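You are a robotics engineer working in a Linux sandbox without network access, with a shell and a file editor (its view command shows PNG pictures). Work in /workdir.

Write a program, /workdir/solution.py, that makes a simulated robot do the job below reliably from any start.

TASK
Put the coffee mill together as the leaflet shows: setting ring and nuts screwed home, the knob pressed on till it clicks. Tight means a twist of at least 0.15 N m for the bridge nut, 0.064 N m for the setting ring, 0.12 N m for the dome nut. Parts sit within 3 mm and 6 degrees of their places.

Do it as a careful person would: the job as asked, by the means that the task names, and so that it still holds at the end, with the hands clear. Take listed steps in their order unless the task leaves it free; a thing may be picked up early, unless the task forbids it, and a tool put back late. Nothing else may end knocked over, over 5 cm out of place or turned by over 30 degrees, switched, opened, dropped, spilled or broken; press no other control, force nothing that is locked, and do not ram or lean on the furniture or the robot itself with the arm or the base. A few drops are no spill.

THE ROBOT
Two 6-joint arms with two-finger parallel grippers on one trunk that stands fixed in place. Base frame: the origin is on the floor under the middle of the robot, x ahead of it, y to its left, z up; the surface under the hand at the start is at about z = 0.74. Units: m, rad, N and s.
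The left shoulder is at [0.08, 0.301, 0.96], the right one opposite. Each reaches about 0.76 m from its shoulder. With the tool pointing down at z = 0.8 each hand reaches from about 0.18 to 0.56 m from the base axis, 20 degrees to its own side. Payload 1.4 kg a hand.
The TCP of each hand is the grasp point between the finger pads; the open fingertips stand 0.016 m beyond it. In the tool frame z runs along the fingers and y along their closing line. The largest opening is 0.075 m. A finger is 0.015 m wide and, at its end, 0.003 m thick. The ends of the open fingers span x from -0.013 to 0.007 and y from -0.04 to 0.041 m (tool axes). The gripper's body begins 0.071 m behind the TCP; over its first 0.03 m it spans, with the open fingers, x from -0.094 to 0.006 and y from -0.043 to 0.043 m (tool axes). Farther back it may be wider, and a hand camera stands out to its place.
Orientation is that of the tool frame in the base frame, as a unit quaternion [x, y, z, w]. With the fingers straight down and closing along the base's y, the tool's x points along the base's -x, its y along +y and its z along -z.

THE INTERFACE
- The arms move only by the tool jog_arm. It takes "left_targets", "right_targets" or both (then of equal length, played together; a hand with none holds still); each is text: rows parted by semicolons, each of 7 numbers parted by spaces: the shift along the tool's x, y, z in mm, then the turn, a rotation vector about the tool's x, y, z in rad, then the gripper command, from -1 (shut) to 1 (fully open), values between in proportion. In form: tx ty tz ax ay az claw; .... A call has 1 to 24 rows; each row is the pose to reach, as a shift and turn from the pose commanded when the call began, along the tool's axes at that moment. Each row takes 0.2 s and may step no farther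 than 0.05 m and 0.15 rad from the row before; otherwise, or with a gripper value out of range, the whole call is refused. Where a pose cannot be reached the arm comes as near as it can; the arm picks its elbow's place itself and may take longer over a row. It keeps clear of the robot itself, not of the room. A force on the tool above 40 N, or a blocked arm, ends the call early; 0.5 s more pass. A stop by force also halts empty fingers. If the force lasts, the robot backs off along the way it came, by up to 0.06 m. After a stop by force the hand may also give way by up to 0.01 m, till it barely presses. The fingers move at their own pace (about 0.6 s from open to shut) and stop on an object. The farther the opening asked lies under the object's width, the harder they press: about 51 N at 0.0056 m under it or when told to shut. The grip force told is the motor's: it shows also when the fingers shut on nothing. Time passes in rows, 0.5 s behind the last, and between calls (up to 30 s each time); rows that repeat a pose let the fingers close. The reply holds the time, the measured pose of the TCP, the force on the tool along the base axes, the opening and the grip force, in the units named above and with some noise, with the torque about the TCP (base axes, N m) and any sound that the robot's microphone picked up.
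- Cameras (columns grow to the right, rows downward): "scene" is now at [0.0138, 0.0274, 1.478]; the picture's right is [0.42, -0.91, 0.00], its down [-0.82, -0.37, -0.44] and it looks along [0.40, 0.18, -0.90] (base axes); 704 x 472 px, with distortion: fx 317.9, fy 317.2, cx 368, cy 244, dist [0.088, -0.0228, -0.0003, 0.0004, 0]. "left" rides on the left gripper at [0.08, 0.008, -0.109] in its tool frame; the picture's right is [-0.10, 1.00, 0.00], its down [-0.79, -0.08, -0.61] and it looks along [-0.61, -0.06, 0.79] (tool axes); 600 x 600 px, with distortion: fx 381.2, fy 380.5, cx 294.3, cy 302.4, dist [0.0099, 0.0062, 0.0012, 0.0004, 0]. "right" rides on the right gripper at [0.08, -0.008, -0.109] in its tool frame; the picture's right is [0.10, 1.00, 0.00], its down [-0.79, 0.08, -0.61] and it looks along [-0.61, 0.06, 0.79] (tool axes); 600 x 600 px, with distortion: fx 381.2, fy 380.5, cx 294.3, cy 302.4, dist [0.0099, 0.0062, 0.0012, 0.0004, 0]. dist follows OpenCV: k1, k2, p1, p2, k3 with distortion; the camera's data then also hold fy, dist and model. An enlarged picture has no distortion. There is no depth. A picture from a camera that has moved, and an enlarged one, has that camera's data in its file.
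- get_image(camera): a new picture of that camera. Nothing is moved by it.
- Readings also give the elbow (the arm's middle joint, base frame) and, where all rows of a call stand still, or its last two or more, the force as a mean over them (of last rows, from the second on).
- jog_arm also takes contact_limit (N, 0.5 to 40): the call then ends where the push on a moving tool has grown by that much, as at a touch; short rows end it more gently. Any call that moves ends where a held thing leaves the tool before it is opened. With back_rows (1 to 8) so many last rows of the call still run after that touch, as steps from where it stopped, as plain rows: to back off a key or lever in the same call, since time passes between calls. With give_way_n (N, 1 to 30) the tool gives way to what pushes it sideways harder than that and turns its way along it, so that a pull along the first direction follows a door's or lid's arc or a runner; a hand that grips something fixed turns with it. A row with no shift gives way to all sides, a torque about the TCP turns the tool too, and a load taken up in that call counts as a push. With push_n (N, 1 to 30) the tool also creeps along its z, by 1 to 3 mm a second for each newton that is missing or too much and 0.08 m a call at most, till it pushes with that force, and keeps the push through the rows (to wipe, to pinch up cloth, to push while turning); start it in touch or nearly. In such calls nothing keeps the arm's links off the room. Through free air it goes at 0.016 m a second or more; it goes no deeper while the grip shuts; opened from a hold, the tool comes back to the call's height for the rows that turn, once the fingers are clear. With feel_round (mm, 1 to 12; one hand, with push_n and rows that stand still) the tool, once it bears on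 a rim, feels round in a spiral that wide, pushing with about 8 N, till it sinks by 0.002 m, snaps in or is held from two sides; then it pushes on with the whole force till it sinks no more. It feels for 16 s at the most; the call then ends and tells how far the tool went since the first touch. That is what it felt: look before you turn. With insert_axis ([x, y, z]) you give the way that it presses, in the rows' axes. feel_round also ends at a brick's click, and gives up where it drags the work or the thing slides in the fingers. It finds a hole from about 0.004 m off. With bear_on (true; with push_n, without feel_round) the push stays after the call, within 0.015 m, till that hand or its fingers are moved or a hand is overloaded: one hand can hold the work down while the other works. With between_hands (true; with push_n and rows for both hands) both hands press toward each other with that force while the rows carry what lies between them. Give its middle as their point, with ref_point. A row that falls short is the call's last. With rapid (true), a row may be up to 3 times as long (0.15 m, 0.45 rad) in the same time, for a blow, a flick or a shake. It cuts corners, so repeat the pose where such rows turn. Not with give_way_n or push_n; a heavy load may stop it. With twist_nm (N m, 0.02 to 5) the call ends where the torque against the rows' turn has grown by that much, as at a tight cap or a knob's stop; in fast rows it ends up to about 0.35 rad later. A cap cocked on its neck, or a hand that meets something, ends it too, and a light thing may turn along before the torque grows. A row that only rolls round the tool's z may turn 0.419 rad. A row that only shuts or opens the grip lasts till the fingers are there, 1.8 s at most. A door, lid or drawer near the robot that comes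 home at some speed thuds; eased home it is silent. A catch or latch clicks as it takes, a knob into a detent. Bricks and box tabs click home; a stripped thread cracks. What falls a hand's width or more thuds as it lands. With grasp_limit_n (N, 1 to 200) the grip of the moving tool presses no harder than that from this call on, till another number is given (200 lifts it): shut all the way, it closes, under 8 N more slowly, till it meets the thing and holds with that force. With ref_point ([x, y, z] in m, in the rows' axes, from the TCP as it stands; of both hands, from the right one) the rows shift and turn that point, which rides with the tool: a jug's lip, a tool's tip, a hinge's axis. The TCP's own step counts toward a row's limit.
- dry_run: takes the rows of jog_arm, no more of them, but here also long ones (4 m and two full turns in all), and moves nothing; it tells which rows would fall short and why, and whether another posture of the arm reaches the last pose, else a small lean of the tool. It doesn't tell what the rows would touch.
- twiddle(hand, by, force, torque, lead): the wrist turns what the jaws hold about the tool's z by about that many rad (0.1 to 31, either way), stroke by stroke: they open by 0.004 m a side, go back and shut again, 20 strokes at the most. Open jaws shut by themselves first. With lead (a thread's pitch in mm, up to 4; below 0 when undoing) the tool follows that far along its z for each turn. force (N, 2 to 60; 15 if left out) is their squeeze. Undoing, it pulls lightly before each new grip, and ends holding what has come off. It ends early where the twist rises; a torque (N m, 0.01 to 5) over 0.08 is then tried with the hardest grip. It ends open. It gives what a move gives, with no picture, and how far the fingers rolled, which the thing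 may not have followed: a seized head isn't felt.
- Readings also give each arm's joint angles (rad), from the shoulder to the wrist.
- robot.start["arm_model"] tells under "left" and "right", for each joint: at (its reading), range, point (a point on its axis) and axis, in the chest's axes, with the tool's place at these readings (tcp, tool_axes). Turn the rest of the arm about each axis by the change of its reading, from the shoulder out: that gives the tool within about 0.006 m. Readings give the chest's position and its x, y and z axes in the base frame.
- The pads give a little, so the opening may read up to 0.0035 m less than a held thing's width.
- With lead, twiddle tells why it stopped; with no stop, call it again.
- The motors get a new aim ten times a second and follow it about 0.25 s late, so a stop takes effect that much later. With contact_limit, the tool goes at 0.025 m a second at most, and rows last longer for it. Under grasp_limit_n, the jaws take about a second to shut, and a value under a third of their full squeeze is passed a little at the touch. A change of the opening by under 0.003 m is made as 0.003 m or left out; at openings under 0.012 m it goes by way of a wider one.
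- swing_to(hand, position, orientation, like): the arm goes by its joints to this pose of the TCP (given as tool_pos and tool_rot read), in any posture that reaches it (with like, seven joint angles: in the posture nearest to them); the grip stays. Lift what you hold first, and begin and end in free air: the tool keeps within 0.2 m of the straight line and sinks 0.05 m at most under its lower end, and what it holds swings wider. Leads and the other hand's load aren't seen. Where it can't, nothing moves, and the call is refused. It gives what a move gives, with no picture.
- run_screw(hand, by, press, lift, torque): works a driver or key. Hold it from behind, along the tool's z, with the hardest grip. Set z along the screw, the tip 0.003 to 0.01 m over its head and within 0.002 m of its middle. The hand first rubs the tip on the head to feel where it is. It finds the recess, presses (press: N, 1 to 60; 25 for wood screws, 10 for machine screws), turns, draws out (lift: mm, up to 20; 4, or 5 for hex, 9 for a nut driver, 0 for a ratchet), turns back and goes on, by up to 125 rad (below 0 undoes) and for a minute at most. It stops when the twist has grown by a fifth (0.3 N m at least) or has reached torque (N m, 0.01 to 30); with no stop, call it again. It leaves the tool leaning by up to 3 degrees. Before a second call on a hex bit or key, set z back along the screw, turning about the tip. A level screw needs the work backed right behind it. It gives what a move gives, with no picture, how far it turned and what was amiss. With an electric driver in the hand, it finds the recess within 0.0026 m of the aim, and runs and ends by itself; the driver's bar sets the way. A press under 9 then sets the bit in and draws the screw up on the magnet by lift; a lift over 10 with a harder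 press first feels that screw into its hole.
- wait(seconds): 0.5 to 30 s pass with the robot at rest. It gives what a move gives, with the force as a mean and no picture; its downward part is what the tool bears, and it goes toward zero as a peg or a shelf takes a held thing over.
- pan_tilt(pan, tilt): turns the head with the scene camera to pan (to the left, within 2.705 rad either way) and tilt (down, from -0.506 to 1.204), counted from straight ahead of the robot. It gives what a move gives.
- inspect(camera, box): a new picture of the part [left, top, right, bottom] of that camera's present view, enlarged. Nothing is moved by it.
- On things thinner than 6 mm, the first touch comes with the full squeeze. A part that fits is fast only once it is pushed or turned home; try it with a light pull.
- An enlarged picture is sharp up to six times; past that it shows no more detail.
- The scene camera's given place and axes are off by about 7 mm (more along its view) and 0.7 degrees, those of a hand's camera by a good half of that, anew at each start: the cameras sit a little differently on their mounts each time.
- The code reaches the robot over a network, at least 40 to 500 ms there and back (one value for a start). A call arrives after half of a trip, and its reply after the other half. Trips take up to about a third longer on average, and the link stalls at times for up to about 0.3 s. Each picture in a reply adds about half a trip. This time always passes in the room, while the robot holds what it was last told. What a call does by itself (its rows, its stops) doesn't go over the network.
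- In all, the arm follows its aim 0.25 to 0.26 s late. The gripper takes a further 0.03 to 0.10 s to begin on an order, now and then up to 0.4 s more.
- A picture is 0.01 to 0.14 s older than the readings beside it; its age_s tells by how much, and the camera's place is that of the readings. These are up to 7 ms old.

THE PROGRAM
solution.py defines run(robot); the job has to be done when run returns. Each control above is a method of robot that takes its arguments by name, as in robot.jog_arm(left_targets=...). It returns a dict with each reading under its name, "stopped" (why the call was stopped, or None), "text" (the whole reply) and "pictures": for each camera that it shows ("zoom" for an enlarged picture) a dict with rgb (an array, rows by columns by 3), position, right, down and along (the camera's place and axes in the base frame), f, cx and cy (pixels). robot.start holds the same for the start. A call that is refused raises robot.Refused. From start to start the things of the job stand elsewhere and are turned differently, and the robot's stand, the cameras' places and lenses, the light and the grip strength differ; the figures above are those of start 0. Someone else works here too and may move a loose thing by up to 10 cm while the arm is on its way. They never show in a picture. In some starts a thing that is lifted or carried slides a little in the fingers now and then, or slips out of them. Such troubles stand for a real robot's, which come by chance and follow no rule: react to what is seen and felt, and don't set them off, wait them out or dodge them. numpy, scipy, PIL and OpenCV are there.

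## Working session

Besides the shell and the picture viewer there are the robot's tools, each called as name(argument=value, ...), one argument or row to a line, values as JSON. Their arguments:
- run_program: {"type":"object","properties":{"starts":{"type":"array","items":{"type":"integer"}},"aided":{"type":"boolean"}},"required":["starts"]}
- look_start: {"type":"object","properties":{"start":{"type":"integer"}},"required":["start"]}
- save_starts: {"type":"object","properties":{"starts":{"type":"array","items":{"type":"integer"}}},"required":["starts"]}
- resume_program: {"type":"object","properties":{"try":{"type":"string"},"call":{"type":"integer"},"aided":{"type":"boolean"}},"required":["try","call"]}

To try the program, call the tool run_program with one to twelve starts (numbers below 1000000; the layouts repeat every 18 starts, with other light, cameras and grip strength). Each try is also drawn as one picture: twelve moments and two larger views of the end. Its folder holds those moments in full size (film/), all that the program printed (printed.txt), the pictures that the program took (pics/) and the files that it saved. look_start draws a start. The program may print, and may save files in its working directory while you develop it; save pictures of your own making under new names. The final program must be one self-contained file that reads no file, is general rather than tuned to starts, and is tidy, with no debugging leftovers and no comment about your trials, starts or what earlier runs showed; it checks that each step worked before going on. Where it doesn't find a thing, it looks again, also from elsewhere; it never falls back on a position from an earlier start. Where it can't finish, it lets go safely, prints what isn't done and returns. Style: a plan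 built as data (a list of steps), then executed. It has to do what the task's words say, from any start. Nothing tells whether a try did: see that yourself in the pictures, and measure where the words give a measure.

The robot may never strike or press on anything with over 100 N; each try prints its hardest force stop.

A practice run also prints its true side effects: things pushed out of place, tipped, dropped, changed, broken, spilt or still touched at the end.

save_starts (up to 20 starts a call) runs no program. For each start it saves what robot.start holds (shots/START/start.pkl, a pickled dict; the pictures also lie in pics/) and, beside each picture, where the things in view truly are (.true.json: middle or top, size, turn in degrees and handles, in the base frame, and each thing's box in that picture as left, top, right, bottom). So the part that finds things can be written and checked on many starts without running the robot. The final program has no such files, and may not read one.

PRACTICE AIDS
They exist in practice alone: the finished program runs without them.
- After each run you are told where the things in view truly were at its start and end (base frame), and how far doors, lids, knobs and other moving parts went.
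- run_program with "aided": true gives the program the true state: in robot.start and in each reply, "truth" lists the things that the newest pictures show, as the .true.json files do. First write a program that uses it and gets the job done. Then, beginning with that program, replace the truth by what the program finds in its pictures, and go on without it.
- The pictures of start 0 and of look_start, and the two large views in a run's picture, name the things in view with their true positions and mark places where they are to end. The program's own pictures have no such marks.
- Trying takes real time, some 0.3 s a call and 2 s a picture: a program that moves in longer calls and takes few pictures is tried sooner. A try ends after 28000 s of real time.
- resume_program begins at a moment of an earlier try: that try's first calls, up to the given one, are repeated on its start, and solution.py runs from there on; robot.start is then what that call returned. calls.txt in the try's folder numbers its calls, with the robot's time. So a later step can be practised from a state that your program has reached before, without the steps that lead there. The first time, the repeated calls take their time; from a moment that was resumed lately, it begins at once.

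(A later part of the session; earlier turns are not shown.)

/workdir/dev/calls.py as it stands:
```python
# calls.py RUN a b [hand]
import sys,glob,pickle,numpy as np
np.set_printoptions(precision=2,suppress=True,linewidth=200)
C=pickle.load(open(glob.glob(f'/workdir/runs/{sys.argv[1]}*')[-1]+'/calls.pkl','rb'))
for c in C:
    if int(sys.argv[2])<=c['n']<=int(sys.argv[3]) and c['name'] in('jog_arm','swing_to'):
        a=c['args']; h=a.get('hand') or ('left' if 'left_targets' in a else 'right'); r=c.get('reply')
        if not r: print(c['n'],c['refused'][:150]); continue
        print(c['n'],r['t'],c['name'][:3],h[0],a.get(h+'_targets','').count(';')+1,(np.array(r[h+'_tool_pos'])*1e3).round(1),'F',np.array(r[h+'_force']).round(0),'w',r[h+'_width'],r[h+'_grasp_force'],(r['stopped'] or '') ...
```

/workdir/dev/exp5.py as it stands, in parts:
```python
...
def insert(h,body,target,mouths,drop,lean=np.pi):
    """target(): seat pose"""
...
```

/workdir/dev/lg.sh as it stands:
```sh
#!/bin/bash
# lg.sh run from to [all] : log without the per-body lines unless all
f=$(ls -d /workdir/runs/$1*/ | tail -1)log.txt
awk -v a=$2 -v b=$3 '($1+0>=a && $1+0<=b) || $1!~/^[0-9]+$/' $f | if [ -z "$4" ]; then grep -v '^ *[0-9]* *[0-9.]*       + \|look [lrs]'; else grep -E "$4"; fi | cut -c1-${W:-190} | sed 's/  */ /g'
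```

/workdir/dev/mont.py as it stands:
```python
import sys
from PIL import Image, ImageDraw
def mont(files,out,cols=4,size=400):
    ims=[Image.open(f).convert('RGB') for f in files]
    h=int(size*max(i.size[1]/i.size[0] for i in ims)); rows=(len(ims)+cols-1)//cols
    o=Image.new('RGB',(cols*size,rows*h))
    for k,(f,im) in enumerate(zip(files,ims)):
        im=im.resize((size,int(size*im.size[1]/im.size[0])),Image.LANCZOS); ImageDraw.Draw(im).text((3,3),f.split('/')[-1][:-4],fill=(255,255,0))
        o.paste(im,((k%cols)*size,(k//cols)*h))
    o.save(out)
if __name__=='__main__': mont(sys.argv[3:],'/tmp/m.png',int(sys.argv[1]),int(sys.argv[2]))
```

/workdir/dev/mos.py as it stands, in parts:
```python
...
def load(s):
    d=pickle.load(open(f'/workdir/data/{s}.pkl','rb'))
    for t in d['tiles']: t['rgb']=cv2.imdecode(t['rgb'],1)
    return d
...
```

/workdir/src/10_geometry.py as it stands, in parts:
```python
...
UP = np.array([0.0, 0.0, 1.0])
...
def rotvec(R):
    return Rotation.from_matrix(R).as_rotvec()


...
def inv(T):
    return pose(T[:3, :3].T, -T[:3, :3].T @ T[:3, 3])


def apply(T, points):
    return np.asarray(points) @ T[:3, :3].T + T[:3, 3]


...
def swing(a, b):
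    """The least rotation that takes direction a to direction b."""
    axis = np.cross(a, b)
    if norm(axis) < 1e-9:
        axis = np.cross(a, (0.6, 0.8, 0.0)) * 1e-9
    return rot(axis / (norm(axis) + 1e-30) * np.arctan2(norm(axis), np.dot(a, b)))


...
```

```bash
cd /workdir && cat dev/hooks.py | cut -c1-260
```

```text
# ======================= DEV ONLY
import pickle, time, os, json
np.set_printoptions(precision=2, suppress=True, linewidth=220)
TRUE_NAMES={'mill case':'case','grounds drawer':'drawer','burr spindle':'spindle','mill funnel':'funnel','bearing bridge':'bridge','spindle bush':'bush','mill crank':'crank','crank knob':'knob','crank parts board':'right board','burr parts board':'left board',
class Dev:
    n=0; t=0; truth={}; out=None; calls=[]; world=None; cpu0=time.process_time(); draw=True
def log(*a):
    if Dev.out is None: Dev.out=open('log.txt','w')
    print(f'{Dev.n:4d} {Dev.t:6.1f}',*a,file=Dev.out,flush=True)
def say(*a): log(*a); print(Dev.n,*a)
def mm(g): return np.r_[g[:3]*1e3,np.degrees(g[3:])]
def note_truth(r):
    seen={}
    for t in r.get('truth') or []: seen.setdefault(TRUE_NAMES.get(t['name'],t['name']),[]).append(dict(t,n=Dev.n))
    Dev.truth.update(seen)
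class Spy:
    def __init__(s,robot): s.r=robot; s.start=robot.start; s.Refused=robot.Refused; note_truth(robot.start)
    def __getattr__(s,name):
        def f(**k):
            Dev.n+=1
            try: r=getattr(s.r,name)(**k)
            except s.Refused as e: log('REFUSED',name,e); Dev.calls.append(dict(n=Dev.n,name=name,args=k,refused=str(e))); raise
            Dev.t=r.get('t',Dev.t); note_truth(r)
            w=Dev.world
            Dev.calls.append(dict(n=Dev.n,name=name,args=k,reply={a:b for a,b in r.items() if a not in('pictures','text')},before={h:(a.q.copy(),a.aim.copy()) for h,a in w.arms.items()} if w else None))
            odd={a:b for a,b in r.items() if b is not None and a not in('text','pictures','truth','t','chest position','chest axes','head pan, tilt','stops so far') and not a.startswith(('left_','right_')) and 'joints allow' not in a}
            if odd and name not in('inspect','get_image'): log('  ',name,odd)
            return r
        return f
def true_gap(body):
    ts=Dev.truth.get(body.kind)
    if not ts: return ''
    T=body.T; c=apply(T,body.shape.centre); t=min(ts,key=lambda t:norm(t['centre']-c))
    if t['n']!=Dev.n: return ''
    d=(c-t['centre'])*1e3
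    return f"err {d[0]:.1f} {d[1]:.1f} {d[2]:.1f} tilt {np.degrees(angle(T[:3,2],UP)):.1f}/{t['tilt']}"+('' if body.shape.turned else f" yaw {np.degrees(wrap(yaw_of(T)-np.radians(t['yaw']))):.1f}")
def overlay(view,traces,name):
    im=(255*(view.rgb/255)**.65).astype(np.uint8)
    for fit,ok in traces:
        if fit is None: continue
        tr=fit.trace
        if not len(tr.points): continue
        px=view.pixels(apply(fit.T,tr.points)); hits=getattr(fit,'hits',np.zeros(len(px)))
        if len(hits)!=len(px): hits=np.zeros(len(px))
        for x,h in zip(px,hits): cv2.circle(im,tuple(np.rint(x*16).astype(int)),12,((0,255,0) if h>.4 else (0,160,255)) if ok else (255,0,255),-1,cv2.LINE_AA,4)
    os.makedirs('ov',exist_ok=True); cv2.imwrite(f'ov/{name}.jpg',im[...,::-1],[cv2.IMWRITE_JPEG_QUALITY,88])
_match=match
def match(view,shape,T,doubt,others,*a,**k):
    fit=_match(view,shape,T,doubt,others,*a,**k); Dev.fit=fit; Dev.args=(T,doubt); return fit
_measure=Eyes.measure
def measure(self,view,body,blinds,*a,**k):
    Dev.fit=None; r=_measure(self,view,body,blinds,*a,**k); f=Dev.fit
    if f is not None:
        view.__dict__.setdefault('traces',[]).append((f,r is not None))
        view.__dict__.setdefault('cases',[]).append(dict(name=body.name,kind=body.kind,T=Dev.args[0],doubt=Dev.args[1],fit=f.T,q=f.quality,ok=r is not None))
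        log(f"      {'+' if r else '-'} {body.name:14s} n{len(f.trace.points):3d} q{f.quality:.2f} s{getattr(f,'surprise',0):4.1f} mv",mm(gap(Dev.args[0],f.T)).round(1),true_gap(body))
    return r
Eyes.measure=measure
def snapshot(view):
    w=Dev.world; os.makedirs('snap',exist_ok=True)
    pickle.dump(dict(n=Dev.n,camera=view.camera,T=view.T,cases=view.__dict__.get('cases',[]),bodies={b.name:b.T for b in w.known()},arms={h:(a.T,a.opening,a.q) for h,a in w.arms.items()},truth={k:v for k,v in Dev.truth.items() if v[0]['n']==Dev.n}),open(f'snap
_take=Eyes.take_in
def take_in(self,view,*a,**k):
    log('   look',view.camera,f'f{view.f:.0f}'); r=_take(self,view,*a,**k)
    if Dev.draw: overlay(view,view.__dict__.get('traces',[]),f'{Dev.n:04d}')
    snapshot(view); return r
Eyes.take_in=take_in
_ff=Eyes.find_fingers
def find_fingers(self,arm):
    _ff(self,arm); f=Dev.fit; log('fingers',arm.hand,f'q{f.quality:.2f}',mm(gap(arm.mount,self.belief.values[arm.hand+' camera']))); overlay(f.trace.view,[(f,True)],f'{Dev.n:04d}')
Eyes.find_fingers=find_fingers
_settle=Rig.settle
def settle(self,arm,goal,point=pose(),*a,**k):
    n=Dev.n; g=mm(gap(arm.T@point,goal)); r=_settle(self,arm,goal,point,*a,**k); log('   settle',r,Dev.n-n,g.round(1),'->',mm(gap(arm.T@point,goal)).round(1)); return r
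Rig.settle=settle
def put_from_truth(world,things):
    nuts=0
    for t in things:
        name=TRUE_NAMES.get(t['name'],t['name'])
        if name=='bridge nut': nuts+=1; name+=f' {nuts}'
        if name not in world.bodies: continue
        b=world[name]; R=rot([0,0,np.radians(t['yaw'])]); c=np.array(t['centre'])
        T=pose(R,[c[0],c[1],t['foot_top_z'][0]]) if name in BOARDS else pose(R,c-R@b.shape.centre)
        if t['tilt'] not in (0,180): continue
        b.put(T,spread(.002,.002,.0003,.001,.001,.02))
def finish():
    pickle.dump(Dev.calls,open('calls.pkl','wb')); say('cpu',round(time.process_time()-Dev.cpu0),'t',Dev.t)
def guarded(f):
    def run(robot):
        import traceback
        try: f(Spy(robot))
        except Exception: log(traceback.format_exc()); print(traceback.format_exc()[-200:])
        finish()
    return run
def checkpoint(w,eyes,extra=None):
    os.makedirs('ck',exist_ok=True); nm=lambda p: None if p is None else getattr(p,'hand',None) or p.name
    pickle.dump(dict(n=Dev.n,values=w.belief.values,slots=w.belief.slots,P=w.belief.P,bodies={b.name:(b.known,nm(b.parent)) for b in w.bodies.values()},
        arms={h:dict({k:getattr(a,k) for k in('q','aim','lead','opening','asked','mount')},load=nm(a.load),grip=a.grip and a.grip.__dict__) for h,a in w.arms.items()},
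        whole={c:{k:x for k,x in v.__dict__.items() if k not in('rgb','tone','traces','cases')} for c,v in eyes.whole.items()},extra=extra),open(f'ck/{Dev.n}.pkl','wb')); log('CHECKPOINT',Dev.n,extra)
def restore(robot,path):
    d=pickle.load(open(path,'rb')); real=robot.start; robot.start=pickle.load(open('/workdir/shots/0/start.pkl','rb')); Dev.n=d['n']
    w=Dev.world=World(robot.start); rig=Rig(robot,w); eyes=Eyes(rig); robot.start=rig.reply=real
    w.belief.values,w.belief.slots,w.belief.P=d['values'],d['slots'],d['P']; get=lambda n: None if n is None else w.arms.get(n) or w[n]
    for n,(k,p) in d['bodies'].items(): w[n].known,w[n].parent=k,get(p)
    for h,a in d['arms'].items():
        w.arms[h].__dict__.update(a); w.arms[h].load=get(a['load'])
        if a['grip']: g=w.arms[h].grip=Grip.__new__(Grip); g.__dict__.update(a['grip'])
    for c,v in d['whole'].items(): eyes.whole[c].__dict__.update(v)
    return w,rig,eyes,d['extra']
_route=route
def route(world,body,goal,*a,**k):
    t=time.process_time(); r=_route(world,body,goal,*a,**k); arm,grip,tool,stop=r
    log('ROUTE',body.name,arm.hand,f'lean {np.degrees(angle(tool[:3,2],-UP)):.0f}','direct' if stop is goal else stop.poses[0][:3,3].round(2),inverse(arm.hand,tool),f'{time.process_time()-t:.1f}s'); return r
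_take_body=Hands.take
def take(self,arm,body,grip,*a,**k):
    _take_body(self,arm,body,grip,*a,**k); log('took',body.name,arm.opening,self.rig.reply[arm.hand+'_grasp_force'],mm(gap(inv(grip.tool),body.local)).round(1))
Hands.take=take
def tr(kind): return [(t['centre'],t['yaw'],t['tilt']) for t in Dev.truth.get(kind,[]) if t['n']>Dev.n-4]
def wrap_log(cls,name,f):
    old=getattr(cls,name)
    def new(self,*a,**k):
        r=old(self,*a,**k); f(self,r,*a,**k); return r
    setattr(cls,name,new)
def stat(rig,arm):
    r=rig.reply; return 'Mz',r[arm.hand+'_ft_torque'][2],'F',np.array(r[arm.hand+'_force']),'lead',(arm.lead*1e3).round(0),'open',arm.opening,r[arm.hand+'_grasp_force']
wrap_log(Screwing,'twist',lambda s,r: log('TWIST',round(r,2),*stat(s.rig,s.arm)))
wrap_log(Screwing,'roll',lambda s,r,to,pitch=0,pace=0: pitch and log('ROLL',r,round(s.last-s.first,1),*stat(s.rig,s.arm)))
wrap_log(Screwing,'regrip',lambda s,r,*a: log('OVER',np.array(s.mill.offset(s.step)),[t for k in(s.body.kind,'spindle','case') for t in [[(round(x['centre'][2]*1e3),x['yaw']) for x in Dev.truth.get(k,[])]]]))
wrap_log(Mill,'line_up',lambda s,r,arm,goal,*a: log('LINED',arm.load.name,mm(gap(arm.load.T,goal())).round(1),'z',round((inv(s.case.T)@arm.load.T)[2,3]*1e3,1)))
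wrap_log(Mill,'enter',lambda s,r,arm,goal,mouth,*a,**k: log('PASSED' if r else 'BLOCKED',mouth,mm(gap(arm.load.T,goal(mouth))).round(1),*stat(s.rig,arm)))
wrap_log(Hands,'let_go',lambda s,r,arm,*a: log('LETGO'))
for _n in('slide','shut','lower','screw','press','point'): wrap_log(Mill,_n,lambda s,r,step,*a: log('DONE',step.action,step.name,np.array(s.offset(step)),tr(s.world[step.name].kind)))
_fs=Eyes.follow_slide
def follow_slide(self,view,body,pinch):
    P=self.belief.P.copy(); _fs(self,view,body,pinch)
    if np.abs(P-self.belief.P).max()>0: log('SLIDE?',body.name)
Eyes.follow_slide=follow_slide
wrap_log(Rig,'press',lambda s,r,arm,force,*a,**k: norm(force)>2 and log('PRESS',force,r,arm.T[:3,3]*1e3,*stat(s,arm)))
wrap_log(Turning,'end_at',lambda s,r,roll: log('ENDAT',round(roll,2),round(s.rolled(),2),s.arm.opening,tr('spindle'),tr('crank'),np.degrees(yaw_of(s.arm.T))))
_steady=Screwing.steady
def steady(self):
    t=time.process_time(); _steady(self); log('STEADY',self.first,self.last,self.helper.q,'lean',np.degrees(angle(self.helper.T[:3,2],-UP)),self.helper.opening,time.process_time()-t)
Screwing.steady=steady
_anchor=Rig.anchor
def anchor(self,arm):
    q,l,t=arm.q,arm.lead,Dev.t; _anchor(self,arm); False and log('ANCHOR',arm.hand,(l*1e3).round(0),((arm.q-q)*1e3).round(0),round(Dev.t-t,1))
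Rig.anchor=anchor
def _tinit(self,*a): Exception.__init__(self,*a); log('TROUBLE',*a); Dev.troubles=getattr(Dev,'troubles',0)+1
Trouble.__init__=_tinit
_best=Search.best
def best(self,body,px):
    t=time.process_time(); r=_best(self,body,px); log(f'      ? {body.name} m{r.merit:.2f} q{r.fit.quality if r.fit else 0:.2f}',r.rest and r.rest.middle.round(3),f'{time.process_time()-t:.1f}s')
    if r.fit: self.view.__dict__.setdefault('traces',[]).append((r.fit,r.merit>.45))
    return r
Search.best=best
wrap_log(Search,'adopt',lambda s,r,body,find: (log('FOUND',body.name,round(find.merit,2),apply(body.T,body.shape.centre).round(3),last_gap(body)),s.view.camera!='scene' and overlay(s.view,s.view.traces,f'{Dev.n:04d}')))
def last_gap(body):
    ts=Dev.truth.get(body.kind)
    if not ts: return ''
    T=body.T; c=apply(T,body.shape.centre); t=min(ts,key=lambda t:norm(t['centre']-c)); d=(c-t['centre'])*1e3
    return f"err {d[0]:.0f} {d[1]:.0f} {d[2]:.0f} tilt {np.degrees(angle(T[:3,2],UP)):.0f}/{t['tilt']}"+('' if body.shape.turned else f" yaw {np.degrees(wrap(yaw_of(T)-np.radians(t['yaw']))):.0f}")
wrap_log(Finder,'search',lambda s,r,view: (overlay(view,view.__dict__.get('traces',[]),f'{Dev.n:04d}'),log('MISSING',[b.name for b in s.missing()])))
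wrap_log(Finder,'confirm',lambda s,r,arm,body: log('CONFIRM',body.name,r,last_gap(body)))
wrap_log(Finder,'face_case',lambda s,r: log('FACED',last_gap(s.world['case'])))
wrap_log(Finder,'view_of',lambda s,r,arm,point,*a: log('VIEW',arm.hand,point.round(2),r is not None,arm.q))
wrap_log(Hands,'lift',lambda s,r,arm,way: log('LIFTED',arm.load.name,mm(gap(inv(arm.grip.tool),arm.load.local)).round(1),*stat(s.rig,arm)))
wrap_log(Hands,'put_down',lambda s,r,arm,*a: log('PUT'))
_pref=preference
def preference(*a):
    r=_pref(*a); log('VOTE',round(r,2)); return r
_sites=sites
def sites(w):
    t=time.process_time(); P,c=_sites(w); k=c.argmin(); log('SITES',P[0][:2,3],round(np.degrees(yaw_of(P[0]))),c[0].round(1),'best',P[k][:2,3],round(np.degrees(yaw_of(P[k]))),c[k].round(1),len(c),f'{time.process_time()-t:.1f}s'); return P,c
```

```bash
cd /workdir && W=170 dev/lg.sh 031_start129 42 130 'FOUND case|FACED|TROUB|took|ROUTE|PUT|SITES|CONF|stopped|LIFT|SLIDE' | head -30; python3 dev/calls.py 031_start129 52 64
```

```text
 42 53.3 FACED err -5 4 1 tilt 0/0 yaw -1
 42 53.3 SITES [0.36 0.1 ] -85 13.8 best [0.34 0.08] 120 0.4 97 2.3s
 42 53.3 ROUTE case right lean 20 direct [ 0.85 1.02 0.93 0.95 -0.25 -0.78] 0.1s
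 50 78.0 CONFIRM case True err -4 5 1 tilt 0/0 yaw -1
 67 93.6 took case 0.0412 32.2 [1.2 0. 1.9 0. 0.2 0.1]
 69 95.2 SLIDE? case
 69 95.2 LIFTED case [-2.4 -4.3 11. 5. -5. -1. ] Mz -0.29 F [-4.4 -2.6 -7.3] lead [ 3. -20. -22. 10. 7. -1.] open 0.04 21.9
 70 96.2 swing_to {'stopped': 'stopped (right hand): the held thing left the tool; the commanded pose is now the measured one', 'stopped (right hand)': 'the held th
 72 104.2 TROUBLE the case has slipped out of the fingers
 97 113.3 FOUND case 0.7 [0.36 0.1 0.8 ] err -3 5 -1 tilt 0/0 yaw 180
 97 113.3 SITES [0.36 0.1 ] 94 3.7 best [0.34 0.08] 120 0.4 97 2.3s
 97 113.3 ROUTE case left lean 10 direct [-0.54 0.6 1.68 0.76 0.14 0.95] 0.1s
 102 129.2 CONFIRM case True err -4 4 0 tilt 0/0 yaw 180
 116 141.4 took case 0.0412 37.5 [-0. -0.1 1. 0. 0.1 -0. ]
 118 143.0 LIFTED case [-0.6 2.3 3. -2.9 -0.4 0.3] Mz 0.03 F [ 1.4 -0.8 -7.9] lead [ -3. -30. -12. 11. -2. 1.] open 0.0409 35.5
 121 146.2 SLIDE? case
 126 152.9 PUT
 126 152.9 SITES [0.34 0.08] 120 0.4 best [0.34 0.08] 120 0.4 97 2.3s
 126 152.9 ROUTE drawer left lean 10 direct [ 0.27 0.48 2. 0.61 -0.16 -1.23] 0.2s
 130 162.1 CONFIRM drawer True err -6 4 -1 tilt 0/0 yaw 0
53 81.0 jog r 2 [403.7  75.5 870.1] F [3. 1. 2.] w 0.058 0.1  
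55 82.1 jog r 1 [399.4  72.2 858.9] F [-5. -5.  0.] w 0.058 0.1  
56 82.9 jog r 1 [400.1  72.6 861.8] F [ 3.  2. -1.] w 0.058 0.1  
57 83.7 jog r 1 [402.3  74.4 863.3] F [-1. -2. -1.] w 0.058 0.2  
58 85.7 jog r 7 [402.2  91.  824.3] F [-2. -4.  0.] w 0.058 0.0  
60 86.8 jog r 1 [401.8  92.5 821.5] F [4. 3. 1.] w 0.058 0.0  
61 87.6 jog r 1 [399.3  90.3 816.9] F [-0. -1.  1.] w 0.058 0.1  
62 88.4 jog r 1 [398.8  89.4 817.9] F [ 1. -1. -1.] w 0.058 0.0  
63 89.2 jog r 1 [399.3  90.3 818. ] F [-1. -2. -1.] w 0.058 0.0  
64 90.0 jog r 1 [399.7  90.  819.2] F [-3. -4. -1.] w 0.058 0.1  
```

```bash
cd /workdir && W=210 dev/lg.sh 031_start127 1315 1734 'STEADY|TROUB|ROUTE|reach|stopped|OVER|DONE' | head -50
```

```text
1315 2069.4 DONE key crank [ 1.13 -0.36 1.49] [([0.349, 0.156, 0.89], -59.0, 4)]
1315 2069.4 ROUTE dome nut left lean 2 direct [-0.73 0.77 1.63 0.79 -0.01 1.53] 1.0s
1349 2131.0 DONE screw dome nut [0.2 5.66 0.45] [([0.328, 0.191, 0.902], -164.0, 0)]
1366 2165.0 STEADY -1.4697258414826864 2.4302741585173138 [ 0.62 0.94 1.15 0.96 -0.89 1.7 ] lean 49.549337413605166 0.0121 3.1580450380000116
1374 2179.7 OVER [0.63 5.38 0.47] [[(902, -163.0)], [(845, 31.0)], [(804, 91.0)]]
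1375 2183.6 jog_arm {'left hand out of reach, approached as far as the arm can': 'row 16 (row 16: the arm would meet the other arm; short by 0.0 m and 0.14 rad)'}
1383 2193.6 OVER [0.47 4.91 0.4 ] [[(901, 17.0)], [(845, 28.0)], [(804, 91.0)]]
1398 2208.9 OVER [0.48 4.87 0.35] [[(901, 1.0)], [(845, 29.0)], [(804, 91.0)]]
1399 2212.8 jog_arm {'left hand out of reach, approached as far as the arm can': 'row 16 (row 16: the arm would meet the other arm; short by 0.001 m and 0.244 rad)'}
1411 2225.9 OVER [0.47 4.72 0.53] [[(901, -172.0)], [(845, 29.0)], [(804, 91.0)]]
1426 2241.1 OVER [0.41 4.31 0.38] [[(901, 173.0)], [(845, 29.0)], [(804, 91.0)]]
1427 2245.0 jog_arm {'left hand out of reach, approached as far as the arm can': 'row 16 (row 16: the arm would meet the other arm; short by 0.001 m and 0.227 rad)'}
1434 2254.1 OVER [0.4 3.95 0.65] [[(900, 0.0)], [(845, 28.0)], [(804, 91.0)]]
1454 2273.4 OVER [0.35 4. 0.59] [[(900, -16.0)], [(845, 29.0)], [(804, 91.0)]]
1455 2277.3 jog_arm {'left hand out of reach, approached as far as the arm can': 'row 16 (row 16: the arm would meet the other arm; short by 0.001 m and 0.262 rad)'}
1462 2286.4 OVER [0.38 3.55 0.45] [[(900, 171.0)], [(845, 28.0)], [(804, 91.0)]]
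1478 2302.3 OVER [0.29 3.71 0.51] [[(900, 156.0)], [(845, 29.0)], [(804, 91.0)]]
1479 2306.2 jog_arm {'left hand out of reach, approached as far as the arm can': 'row 16 (row 16: the arm would meet the other arm; short by 0.003 m and 0.227 rad)'}
1487 2316.2 OVER [0.35 3.36 0.65] [[(899, -19.0)], [(845, 28.0)], [(804, 91.0)]]
1507 2335.7 OVER [0.37 3.18 0.48] [[(899, -34.0)], [(845, 29.0)], [(804, 91.0)]]
1508 2339.7 jog_arm {'left hand out of reach, approached as far as the arm can': 'row 16 (row 16: the arm would meet the other arm; short by 0.001 m and 0.244 rad)'}
1515 2348.8 OVER [0.38 2.85 0.39] [[(899, 152.0)], [(845, 28.0)], [(804, 91.0)]]
1535 2368.1 OVER [0.36 2.77 0.33] [[(899, 137.0)], [(845, 29.0)], [(804, 91.0)]]
1536 2371.8 jog_arm {'left hand out of reach, approached as far as the arm can': 'row 15 (row 15: the arm would meet the other arm; short by 0.0 m and 0.087 rad)'}
1543 2380.7 OVER [0.35 2.49 0.45] [[(899, -31.0)], [(845, 28.0)], [(804, 91.0)]]
1563 2400.0 OVER [0.3 2.41 0.41] [[(899, -46.0)], [(845, 29.0)], [(804, 91.0)]]
1564 2403.9 jog_arm {'left hand out of reach, approached as far as the arm can': 'row 16 (row 16: the arm would meet the other arm; short by 0.001 m and 0.244 rad)'}
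1571 2412.9 OVER [0.34 2.12 0.62] [[(898, 143.0)], [(845, 28.0)], [(804, 91.0)]]
1586 2432.4 OVER [0.32 2.03 0.35] [[(898, 128.0)], [(845, 28.0)], [(804, 91.0)]]
1587 2436.3 jog_arm {'left hand out of reach, approached as far as the arm can': 'row 16 (row 16: the arm would meet the other arm; short by 0.001 m and 0.244 rad)'}
1594 2445.5 OVER [0.49 1.69 0.34] [[(898, -41.0)], [(845, 28.0)], [(804, 91.0)]]
1609 2460.5 OVER [0.35 1.62 0.47] [[(898, -56.0)], [(845, 29.0)], [(804, 91.0)]]
1610 2464.4 jog_arm {'left hand out of reach, approached as far as the arm can': 'row 16 (row 16: the arm would meet the other arm; short by 0.001 m and 0.244 rad)'}
1617 2473.2 OVER [0.29 1.36 0.55] [[(898, 130.0)], [(845, 26.0)], [(804, 91.0)]]
1632 2488.6 OVER [0.42 1.2 0.28] [[(897, 114.0)], [(845, 28.0)], [(804, 91.0)]]
1633 2492.3 jog_arm {'left hand out of reach, approached as far as the arm can': 'row 15 (row 15: the arm would meet the other arm; short by 0.0 m and 0.07 rad)'}
1640 2501.3 OVER [0.48 0.49 0.4 ] [[(897, -57.0)], [(845, 26.0)], [(804, 91.0)]]
1655 2516.7 OVER [0.31 0.58 0.43] [[(897, -73.0)], [(845, 26.0)], [(804, 91.0)]]
1656 2520.4 jog_arm {'left hand out of reach, approached as far as the arm can': 'row 15 (row 15: the arm would meet the other arm; short by 0.0 m and 0.07 rad)'}
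1667 2532.7 OVER [0.26 0.47 0.66] [[(897, 164.0)], [(845, 25.0)], [(804, 91.0)]]
1700 2566.8 OVER [0.23 0.48 0.4 ] [[(897, 115.0)], [(845, 23.0)], [(804, 91.0)]]
1701 2569.9 jog_arm {'stopped': 'stopped in row 10 (left hand): the held thing left the tool; the commanded pose is now the measured one', 'stopped in row 10 (left hand)': 'the held thing left the tool; the 
1708 2577.9 OVER [0.29 0.56 0.41] [[(897, 115.0)], [(845, 24.0)], [(804, 91.0)]]
1734 2614.2 DONE screw dome nut [0.15 0.06 0.16] [([0.328, 0.191, 0.897], 95.0, 0)]
1734 2614.2 ROUTE knob right lean 27 direct [ 0.92 1.04 1.29 1.25 0.15 -0.31] 0.3s
```

```bash
cd /workdir && W=190 dev/lg.sh 031_start130 337 520 'TROUB|took|ROUTE|PUT|CONF|stopped|LIFT|SLIDE|BLOCK|PASS|FOUND' | head -34; ls runs/031_start130/ov | tr '\n' ' ' | cut -c900-1700
```

```text
 337 439.8 ROUTE bush right lean 20 [ 0.24 -0.13 0.76] [0.48 1.06 1.09 0.69 0.18 0.53] 2.3s
 346 470.3 CONFIRM bush False err 7 -2 0 tilt 91/90
 346 470.3 ROUTE bush right lean 29 [ 0.28 -0.13 0.76] [0.52 0.96 1.34 0.41 0.27 0.51] 1.8s
 350 476.2 CONFIRM bush True err 6 -2 0 tilt 91/90
 362 487.1 took bush 0.0195 34.6 [-1.3 0. 0.4 0. -0.2 0. ]
 364 488.8 LIFTED bush [-1.6 -0. 0.4 -0. -0.3 -0. ] Mz -0.01 F [ 0. -1.1 -3.3] lead [ -1. -19. -17. 13. -2. -2.] open 0.0195 34.9
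 373 504.1 PUT
 373 504.1 ROUTE bush right lean 41 direct [ 0.98 1.06 1.45 1.26 0.36 -0.45] 0.3s
 377 511.2 CONFIRM bush True err 4 -2 -1 tilt 90/90
 382 517.1 jog_arm {'stopped': 'stopped in row 1 (right hand): the arm was blocked (forearm on something outside); the commanded pose is now the measured one', 'the right forearm leant o
 384 518.8 jog_arm {'stopped': 'stopped in row 1 (right hand): the arm was blocked (forearm on something outside); the commanded pose is now the measured one', 'the right forearm leant o
 387 521.7 jog_arm {'stopped': 'stopped in row 1 (right hand): the arm was blocked (forearm on something outside); the commanded pose is now the measured one', 'the right forearm leant o
 389 524.5 jog_arm {'stopped': 'stopped in row 7 (right hand): the arm was blocked (forearm on something outside); the commanded pose is now the measured one', 'the right forearm leant o
 391 526.0 jog_arm {'stopped': 'stopped in row 1 (right hand): the arm was blocked; the commanded pose is now the measured one', 'the right forearm leant on something, up to 27 N': '', '
 393 527.7 jog_arm {'stopped': 'stopped in row 1 (right hand): the arm was blocked; the commanded pose is now the measured one', 'the right forearm leant on something, up to 32 N': '', '
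 396 530.4 jog_arm {'stopped': 'stopped in row 1 (right hand): the arm was blocked (forearm on something outside); the commanded pose is now the measured one', 'the right forearm leant o
 400 535.8 TROUBLE the bush is not between the fingers
 425 545.5 FOUND bush 0.68 [ 0.28 -0.12 0.76] err 4 -1 1 tilt 91/90
 425 545.5 ROUTE bush left lean 41 direct [-0.98 0.67 1.95 -0.1 0.39 0.49] 0.3s
 430 561.5 CONFIRM bush True err 4 -1 0 tilt 90/90
 441 572.3 took bush 0.0195 34.8 [-1.1 0. -0. 0. -0. 0. ]
 443 574.0 LIFTED bush [-0.4 -0.1 -0.3 -0. 0.6 0. ] Mz -0.02 F [-1.4 0.6 -2.6] lead [ 1. -18. -13. 12. 2. 4.] open 0.0195 35.3
 467 606.0 PASSED 156.5 [ 0.3 -0.1 8.4 -0.5 0. -0. ] Mz 0.01 F [ 0.5 -0.5 0.6] lead [ 2. 10. 5. 0. 14. 4.] open 0.0195 35.4
 479 615.5 PASSED 147 [ 0.2 0.2 5.8 0.5 -0.5 0. ] Mz -0.01 F [-0.5 0.9 1.6] lead [ -2. 9. 4. -4. -12. -1.] open 0.0195 35.3
 484 619.9 PASSED 136 [ 0.2 0.4 6.4 0.2 -0.5 -0. ] Mz 0.01 F [-0.1 0.5 1.2] lead [-3. 6. 9. -8. -7. -3.] open 0.0195 35.1
 512 648.9 BLOCKED 116 [-0.5 2. 0.1 0.8 0.2 0. ] Mz -0.05 F [-2.1 3.5 5.7] lead [ -2. 24. 9. -16. -19. -2.] open 0.0195 34.9
 513 652.7 TROUBLE the bush does not go on
 0350.jpg 0352.jpg 0354.jpg 0358.jpg 0364.jpg 0368.jpg 0373.jpg 0376.jpg 0377.jpg 0379.jpg 0381.jpg 0390.jpg 0425.jpg 0429.jpg 0430.jpg 0432.jpg 0434.jpg 0436.jpg 0443.jpg 0448.jpg 0450.jpg 0457.jpg 0463.jpg 0465.jpg 0469.jpg 0475.jpg 0478.jpg 0481.jpg 0483.jpg 0486.jpg 0489.jpg 0492.jpg 0495.jpg 0498.jpg 0501.jpg 0504.jpg 0507.jpg 0511.jpg 0516.jpg 0518.jpg 0521.jpg 0524.jpg 0527.jpg 0530.jpg 0533.jpg 0535.jpg 0537.jpg 0539.jpg 0542.jpg 0545.jpg 0548.jpg 0551.jpg 0554.jpg 0556.jpg 0558.jpg 0561.jpg 0566.jpg 0567.jpg 0568.jpg 0573.jpg 0575.jpg 0578.jpg 0581.jpg 0585.jpg 0588.jpg 0591.jpg 0594.jpg 0595.jpg 0598.jpg 0599.jpg 0602.jpg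 0606.jpg 0608.jpg 0611.jpg 0614.jpg 0618.jpg 0621.jpg 0624.jpg 0627.jpg 0630.jpg 0635.jpg 0637.jpg 0642.jpg 0645.jpg 0647.jpg 0650.jpg 0654.jpg 0657.jpg 0659.jpg
```

```bash
cd /workdir && grep -E '^ *382 ' runs/031_start130/log.txt | cut -c1-700; python3 dev/calls.py 031_start130 378 400; python3 dev/calls.py 031_start130 484 500; python3 dev/mont.py 2 600 runs/031_start130/ov/{0376,0381,0486,0507}.jpg; ls runs/031_start130 runs/031_start130/film
```

```text
 382  517.1    jog_arm {'stopped': 'stopped in row 1 (right hand): the arm was blocked (forearm on something outside); the commanded pose is now the measured one', 'the right forearm leant on something, up to 32 N': '', 'hardest press of base, trunk or arm so far': '32 N', 'stopped in row 1 (right hand)': 'the arm was blocked (forearm on something outside); the commanded pose is now the measured one'}
378 513.5 jog r 5 [284.6 -90.  839.1] F [ 2. -3.  9.] w 0.0355 0.1  
380 515.5 jog r 6 [285.2 -91.4 828.8] F [ 1. -1. 11.] w 0.0355 0.0  
382 517.1 jog r 1 [284.2 -93.2 828.2] F [0. 0. 2.] w 0.0355 0.0 stopped in row 1 (right hand): the arm was blocked (forearm on somethi 
383 517.9 jog r 1 [284.7 -92.6 823.6] F [ 0. -1.  9.] w 0.0355 0.0  
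384 518.8 jog r 1 [283.7 -95.2 826. ] F [ 0. -0.  1.] w 0.0355 0.1 stopped in row 1 (right hand): the arm was blocked (forearm on somethi 
385 519.6 jog r 1 [282.4 -95.1 820.6] F [-3. -7.  8.] w 0.0355 0.1  
386 520.4 jog r 1 [282.6 -94.8 818.3] F [-1. -4. 14.] w 0.0355 0.2  
387 521.7 jog r 1 [281.9 -97.1 823. ] F [2. 0. 2.] w 0.0355 0.1 stopped in row 1 (right hand): the arm was blocked (forearm on somethi 
388 522.6 jog r 1 [282.5 -95.8 820.3] F [-2. -3.  9.] w 0.0355 0.1  
389 524.5 jog r 8 [283.1 -99.  821.1] F [-1. -1.  0.] w 0.0355 0.0 stopped in row 7 (right hand): the arm was blocked (forearm on somethi 
391 526.0 jog r 1 [ 282.5 -101.4  815.1] F [-2. -2.  1.] w 0.0355 0.1 stopped in row 1 (right hand): the arm was blocked; the commanded pose 
392 526.8 jog r 1 [ 283.1 -101.3  808.2] F [-1. -0.  9.] w 0.0355 0.0  
393 527.7 jog r 1 [ 282.1 -103.3  809.9] F [-0. -2. -1.] w 0.0355 0.0 stopped in row 1 (right hand): the arm was blocked; the commanded pose 
394 528.5 jog r 1 [ 282.7 -102.6  807. ] F [-0.  0.  8.] w 0.0355 0.1  
395 529.3 jog r 1 [ 282.2 -103.5  802. ] F [-4. -6. 15.] w 0.0355 0.1  
396 530.4 jog r 1 [ 281.6 -103.9  807.9] F [-1. -0.  2.] w 0.0355 0.1 stopped in row 1 (right hand): the arm was blocked (forearm on somethi 
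397 531.2 jog r 1 [ 282.4 -103.3  804.5] F [-4. -4. 10.] w 0.0355 0.1  
398 533.0 jog r 1 [ 282.3 -103.4  804.4] F [-3. -2. 10.] w 0.0 20.5  
399 534.0 jog r 1 [ 282.3 -103.4  804.4] F [-3. -2. 10.] w 0.0359 0.1  
400 535.8 jog r 6 [278.3 -94.9 831.2] F [-3. -7.  2.] w 0.0359 0.0  
484 619.9 jog l 6 [338.2 163.2 885.5] F [-0.  0.  1.] w 0.0195 35.1  
485 621.5 jog l 5 [338.2 163.3 874.4] F [0. 0. 2.] w 0.0195 34.8  
487 623.9 jog l 7 [339.2 162.2 870.7] F [1. 2. 3.] w 0.0195 34.9  
488 625.1 jog l 3 [338.4 163.6 874.5] F [ 2.  0. -1.] w 0.0195 34.7  
490 627.5 jog l 7 [338.4 162.2 870.6] F [-3.  0.  4.] w 0.0195 34.9  
491 628.8 jog l 3 [338.9 164.  874. ] F [-1. -0. -3.] w 0.0195 34.7  
493 630.0 jog l 1 [338.6 163.1 874. ] F [-1.  0. -1.] w 0.0195 34.8  
494 630.8 jog l 1 [339.2 164.2 874.1] F [-2. -2. -1.] w 0.0195 34.9  
496 633.2 jog l 7 [339.  162.4 870.5] F [1. 1. 4.] w 0.0195 35.1  
497 634.6 jog l 4 [337.5 163.  874.7] F [ 4.  1. -3.] w 0.0195 35.0  
499 637.0 jog l 7 [338.3 162.  870.4] F [-0.  2.  4.] w 0.0195 34.7  
500 638.2 jog l 3 [336.8 163.1 873.4] F [-1. -0. -3.] w 0.0195 35.0  
runs/031_start130:
calls.pkl
calls.txt
ck
film
film.png
log.txt
ov
pics
printed.txt
snap
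solution.py

runs/031_start130/film:
00_0s.png
01_45s.png
02_68s.png
03_103s.png
04_147s.png
05_209s.png
06_269s.png
07_372s.png
08_523s.png
09_672s.png
10_745s.png
11_835s.png
```

View /tmp/m.png

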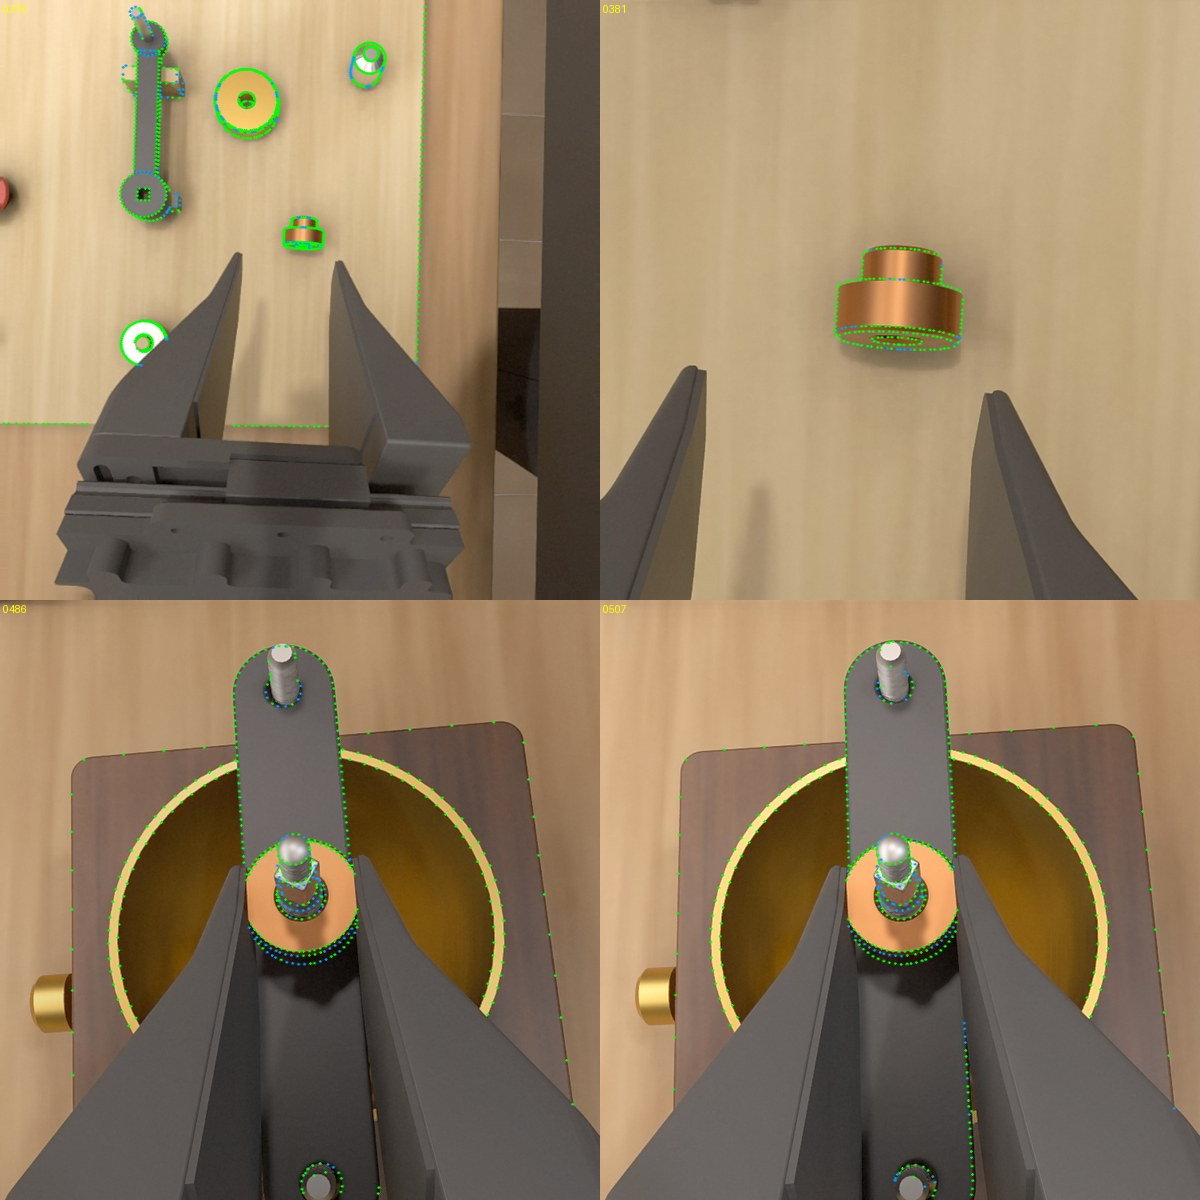

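```bash
cd /workdir && cat > /tmp/a.py <<'E'
import sys; sys.path.insert(0,'dev'); from common import *
import pickle
for n in (457,486,507,561):
    s=pickle.load(open(f'runs/031_start130/snap/{n:04d}.pkl','rb')); B=s['bodies']; c=inv(B['case'])
    print(n,[(k,(apply(c@B[k],p)*1e3).round(1), np.degrees(rotvec(swing(UP,(c@B[k])[:3,2]))).round(1)[:2]) for k,p in(('bridge',(0,0,.008)),('spindle',(0,0,.063)),('bush',(0,0,0)))])
    print('   ',{k:(v[0]['centre'],v[0]['tilt']) for k,v in s['truth'].items() if k in('case','bridge','spindle','bush')})
E
cat dev/common.py | head -20; python3 /tmp/a.py; cat src/35_kinematics.py | head -50
```

```text
import pickle, glob, json, sys, time
for _f in sorted(glob.glob('/workdir/src/*.py')): exec(compile(open(_f).read(),_f,'exec'))
np.set_printoptions(precision=2, suppress=True, linewidth=200)
457 [('bridge', array([  0.4,   0.2, 116.8]), array([ 0. , -0.1])), ('spindle', array([ -0. ,   0.4, 116.4]), array([-0. , -0.1])), ('bush', array([  1.6,  -0.3, 159.8]), array([ 0. , -0.6]))]
    {'case': ([0.336, 0.156, 0.804], 0), 'spindle': ([0.335, 0.157, 0.845], 0), 'bridge': ([0.336, 0.157, 0.852], 0), 'bush': ([0.336, 0.158, 0.906], 1)}
486 [('bridge', array([  0.5,   0. , 116.8]), array([ 0., -0.])), ('spindle', array([ -0. ,   0.4, 116.4]), array([-0.1, -0.1])), ('bush', array([  0.2,   0.8, 118.3]), array([0.6, 0.2]))]
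    {'case': ([0.336, 0.156, 0.804], 0), 'spindle': ([0.335, 0.157, 0.845], 0), 'bridge': ([0.336, 0.157, 0.852], 0), 'bush': ([0.335, 0.157, 0.864], 1)}
507 [('bridge', array([  0.6,   0.2, 116.9]), array([-0., -0.])), ('spindle', array([ -0. ,   0.4, 116.4]), array([-0.1, -0.1])), ('bush', array([  0.2,   0.4, 117.9]), array([-0.2,  0.1]))]
    {'case': ([0.336, 0.156, 0.804], 0), 'spindle': ([0.335, 0.157, 0.845], 0), 'bridge': ([0.335, 0.157, 0.852], 0), 'bush': ([0.335, 0.156, 0.864], 1)}
561 [('bridge', array([  0.6,   0.2, 117. ]), array([-0.1,  0.1])), ('spindle', array([ -0. ,   0.5, 116.3]), array([-0.1, -0. ])), ('bush', array([  0.2,   0.2, 118.8]), array([-0.5, -0. ]))]
    {'case': ([0.336, 0.156, 0.804], 0), 'spindle': ([0.335, 0.156, 0.845], 0), 'bridge': ([0.335, 0.156, 0.852], 0), 'bush': ([0.336, 0.156, 0.864], 1)}
# ---------------------------------------------------------------- the arm's geometry

SIDES = {'left': -1.0, 'right': 1.0}
UPPER_ARM, FOREARM, WRIST = 0.264, np.array([-0.06, 0.245]), 0.074
TCP = np.array([0.044, 0.0, 0.1663])
LIMITS = np.array([(-1.9, 1.9), (-0.7, 2.05), (0.45, 2.8), (-1.535, 1.535), (-1.535, 1.535), (-2.059, 2.059)])


def foot(hand):
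    return np.array([0.06, -0.3 * SIDES[hand], 0.96])


def about(axis, angles):
    """Rotations about x, y or z (0, 1, 2) by each of the angles."""
    i, j = (axis + 1) % 3, (axis + 2) % 3
    R = np.zeros(np.shape(angles) + (3, 3))
    R[..., axis, axis] = 1
    R[..., i, i] = R[..., j, j] = np.cos(angles)
    R[..., j, i] = np.sin(angles)
    R[..., i, j] = -R[..., j, i]
    return R


def skeleton(hand, q):
    """The tool's pose, and a point on each joint's axis with the axis itself."""
    links = ((0, 0, 0), (0.02, 0, 0), (0, 0, UPPER_ARM), (FOREARM[0], 0, FOREARM[1]), (0, 0, WRIST), (0, 0, 0))
    R, p, points, axes = np.eye(3), foot(hand), [], []
    for link, axis, value in zip(links, (2, 1, 1, 1, 0, 2), q):
        p = p + R @ link
        R = R @ about(axis, value)
        points.append(p)
        axes.append(R[:, axis])
    return pose(R, p + R @ TCP), np.array(points), np.array(axes)


def forward(hand, q):
    return skeleton(hand, q)[0]


def jacobian(hand, q):
    T, points, axes = skeleton(hand, q)
    return np.vstack([np.cross(axes, T[:3, 3] - points).T, axes.T])


def inverse(hand, T):
    """Joint angles, elbow up, for one tool pose or many. Out of reach the arm is stretched past its limit."""
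    R = T[..., :3, :3]
    wrist = T[..., :3, 3] - R @ TCP - foot(hand)
    yaw = np.arctan2(wrist[..., 1], wrist[..., 0])
    R = about(2, -yaw) @ R
```

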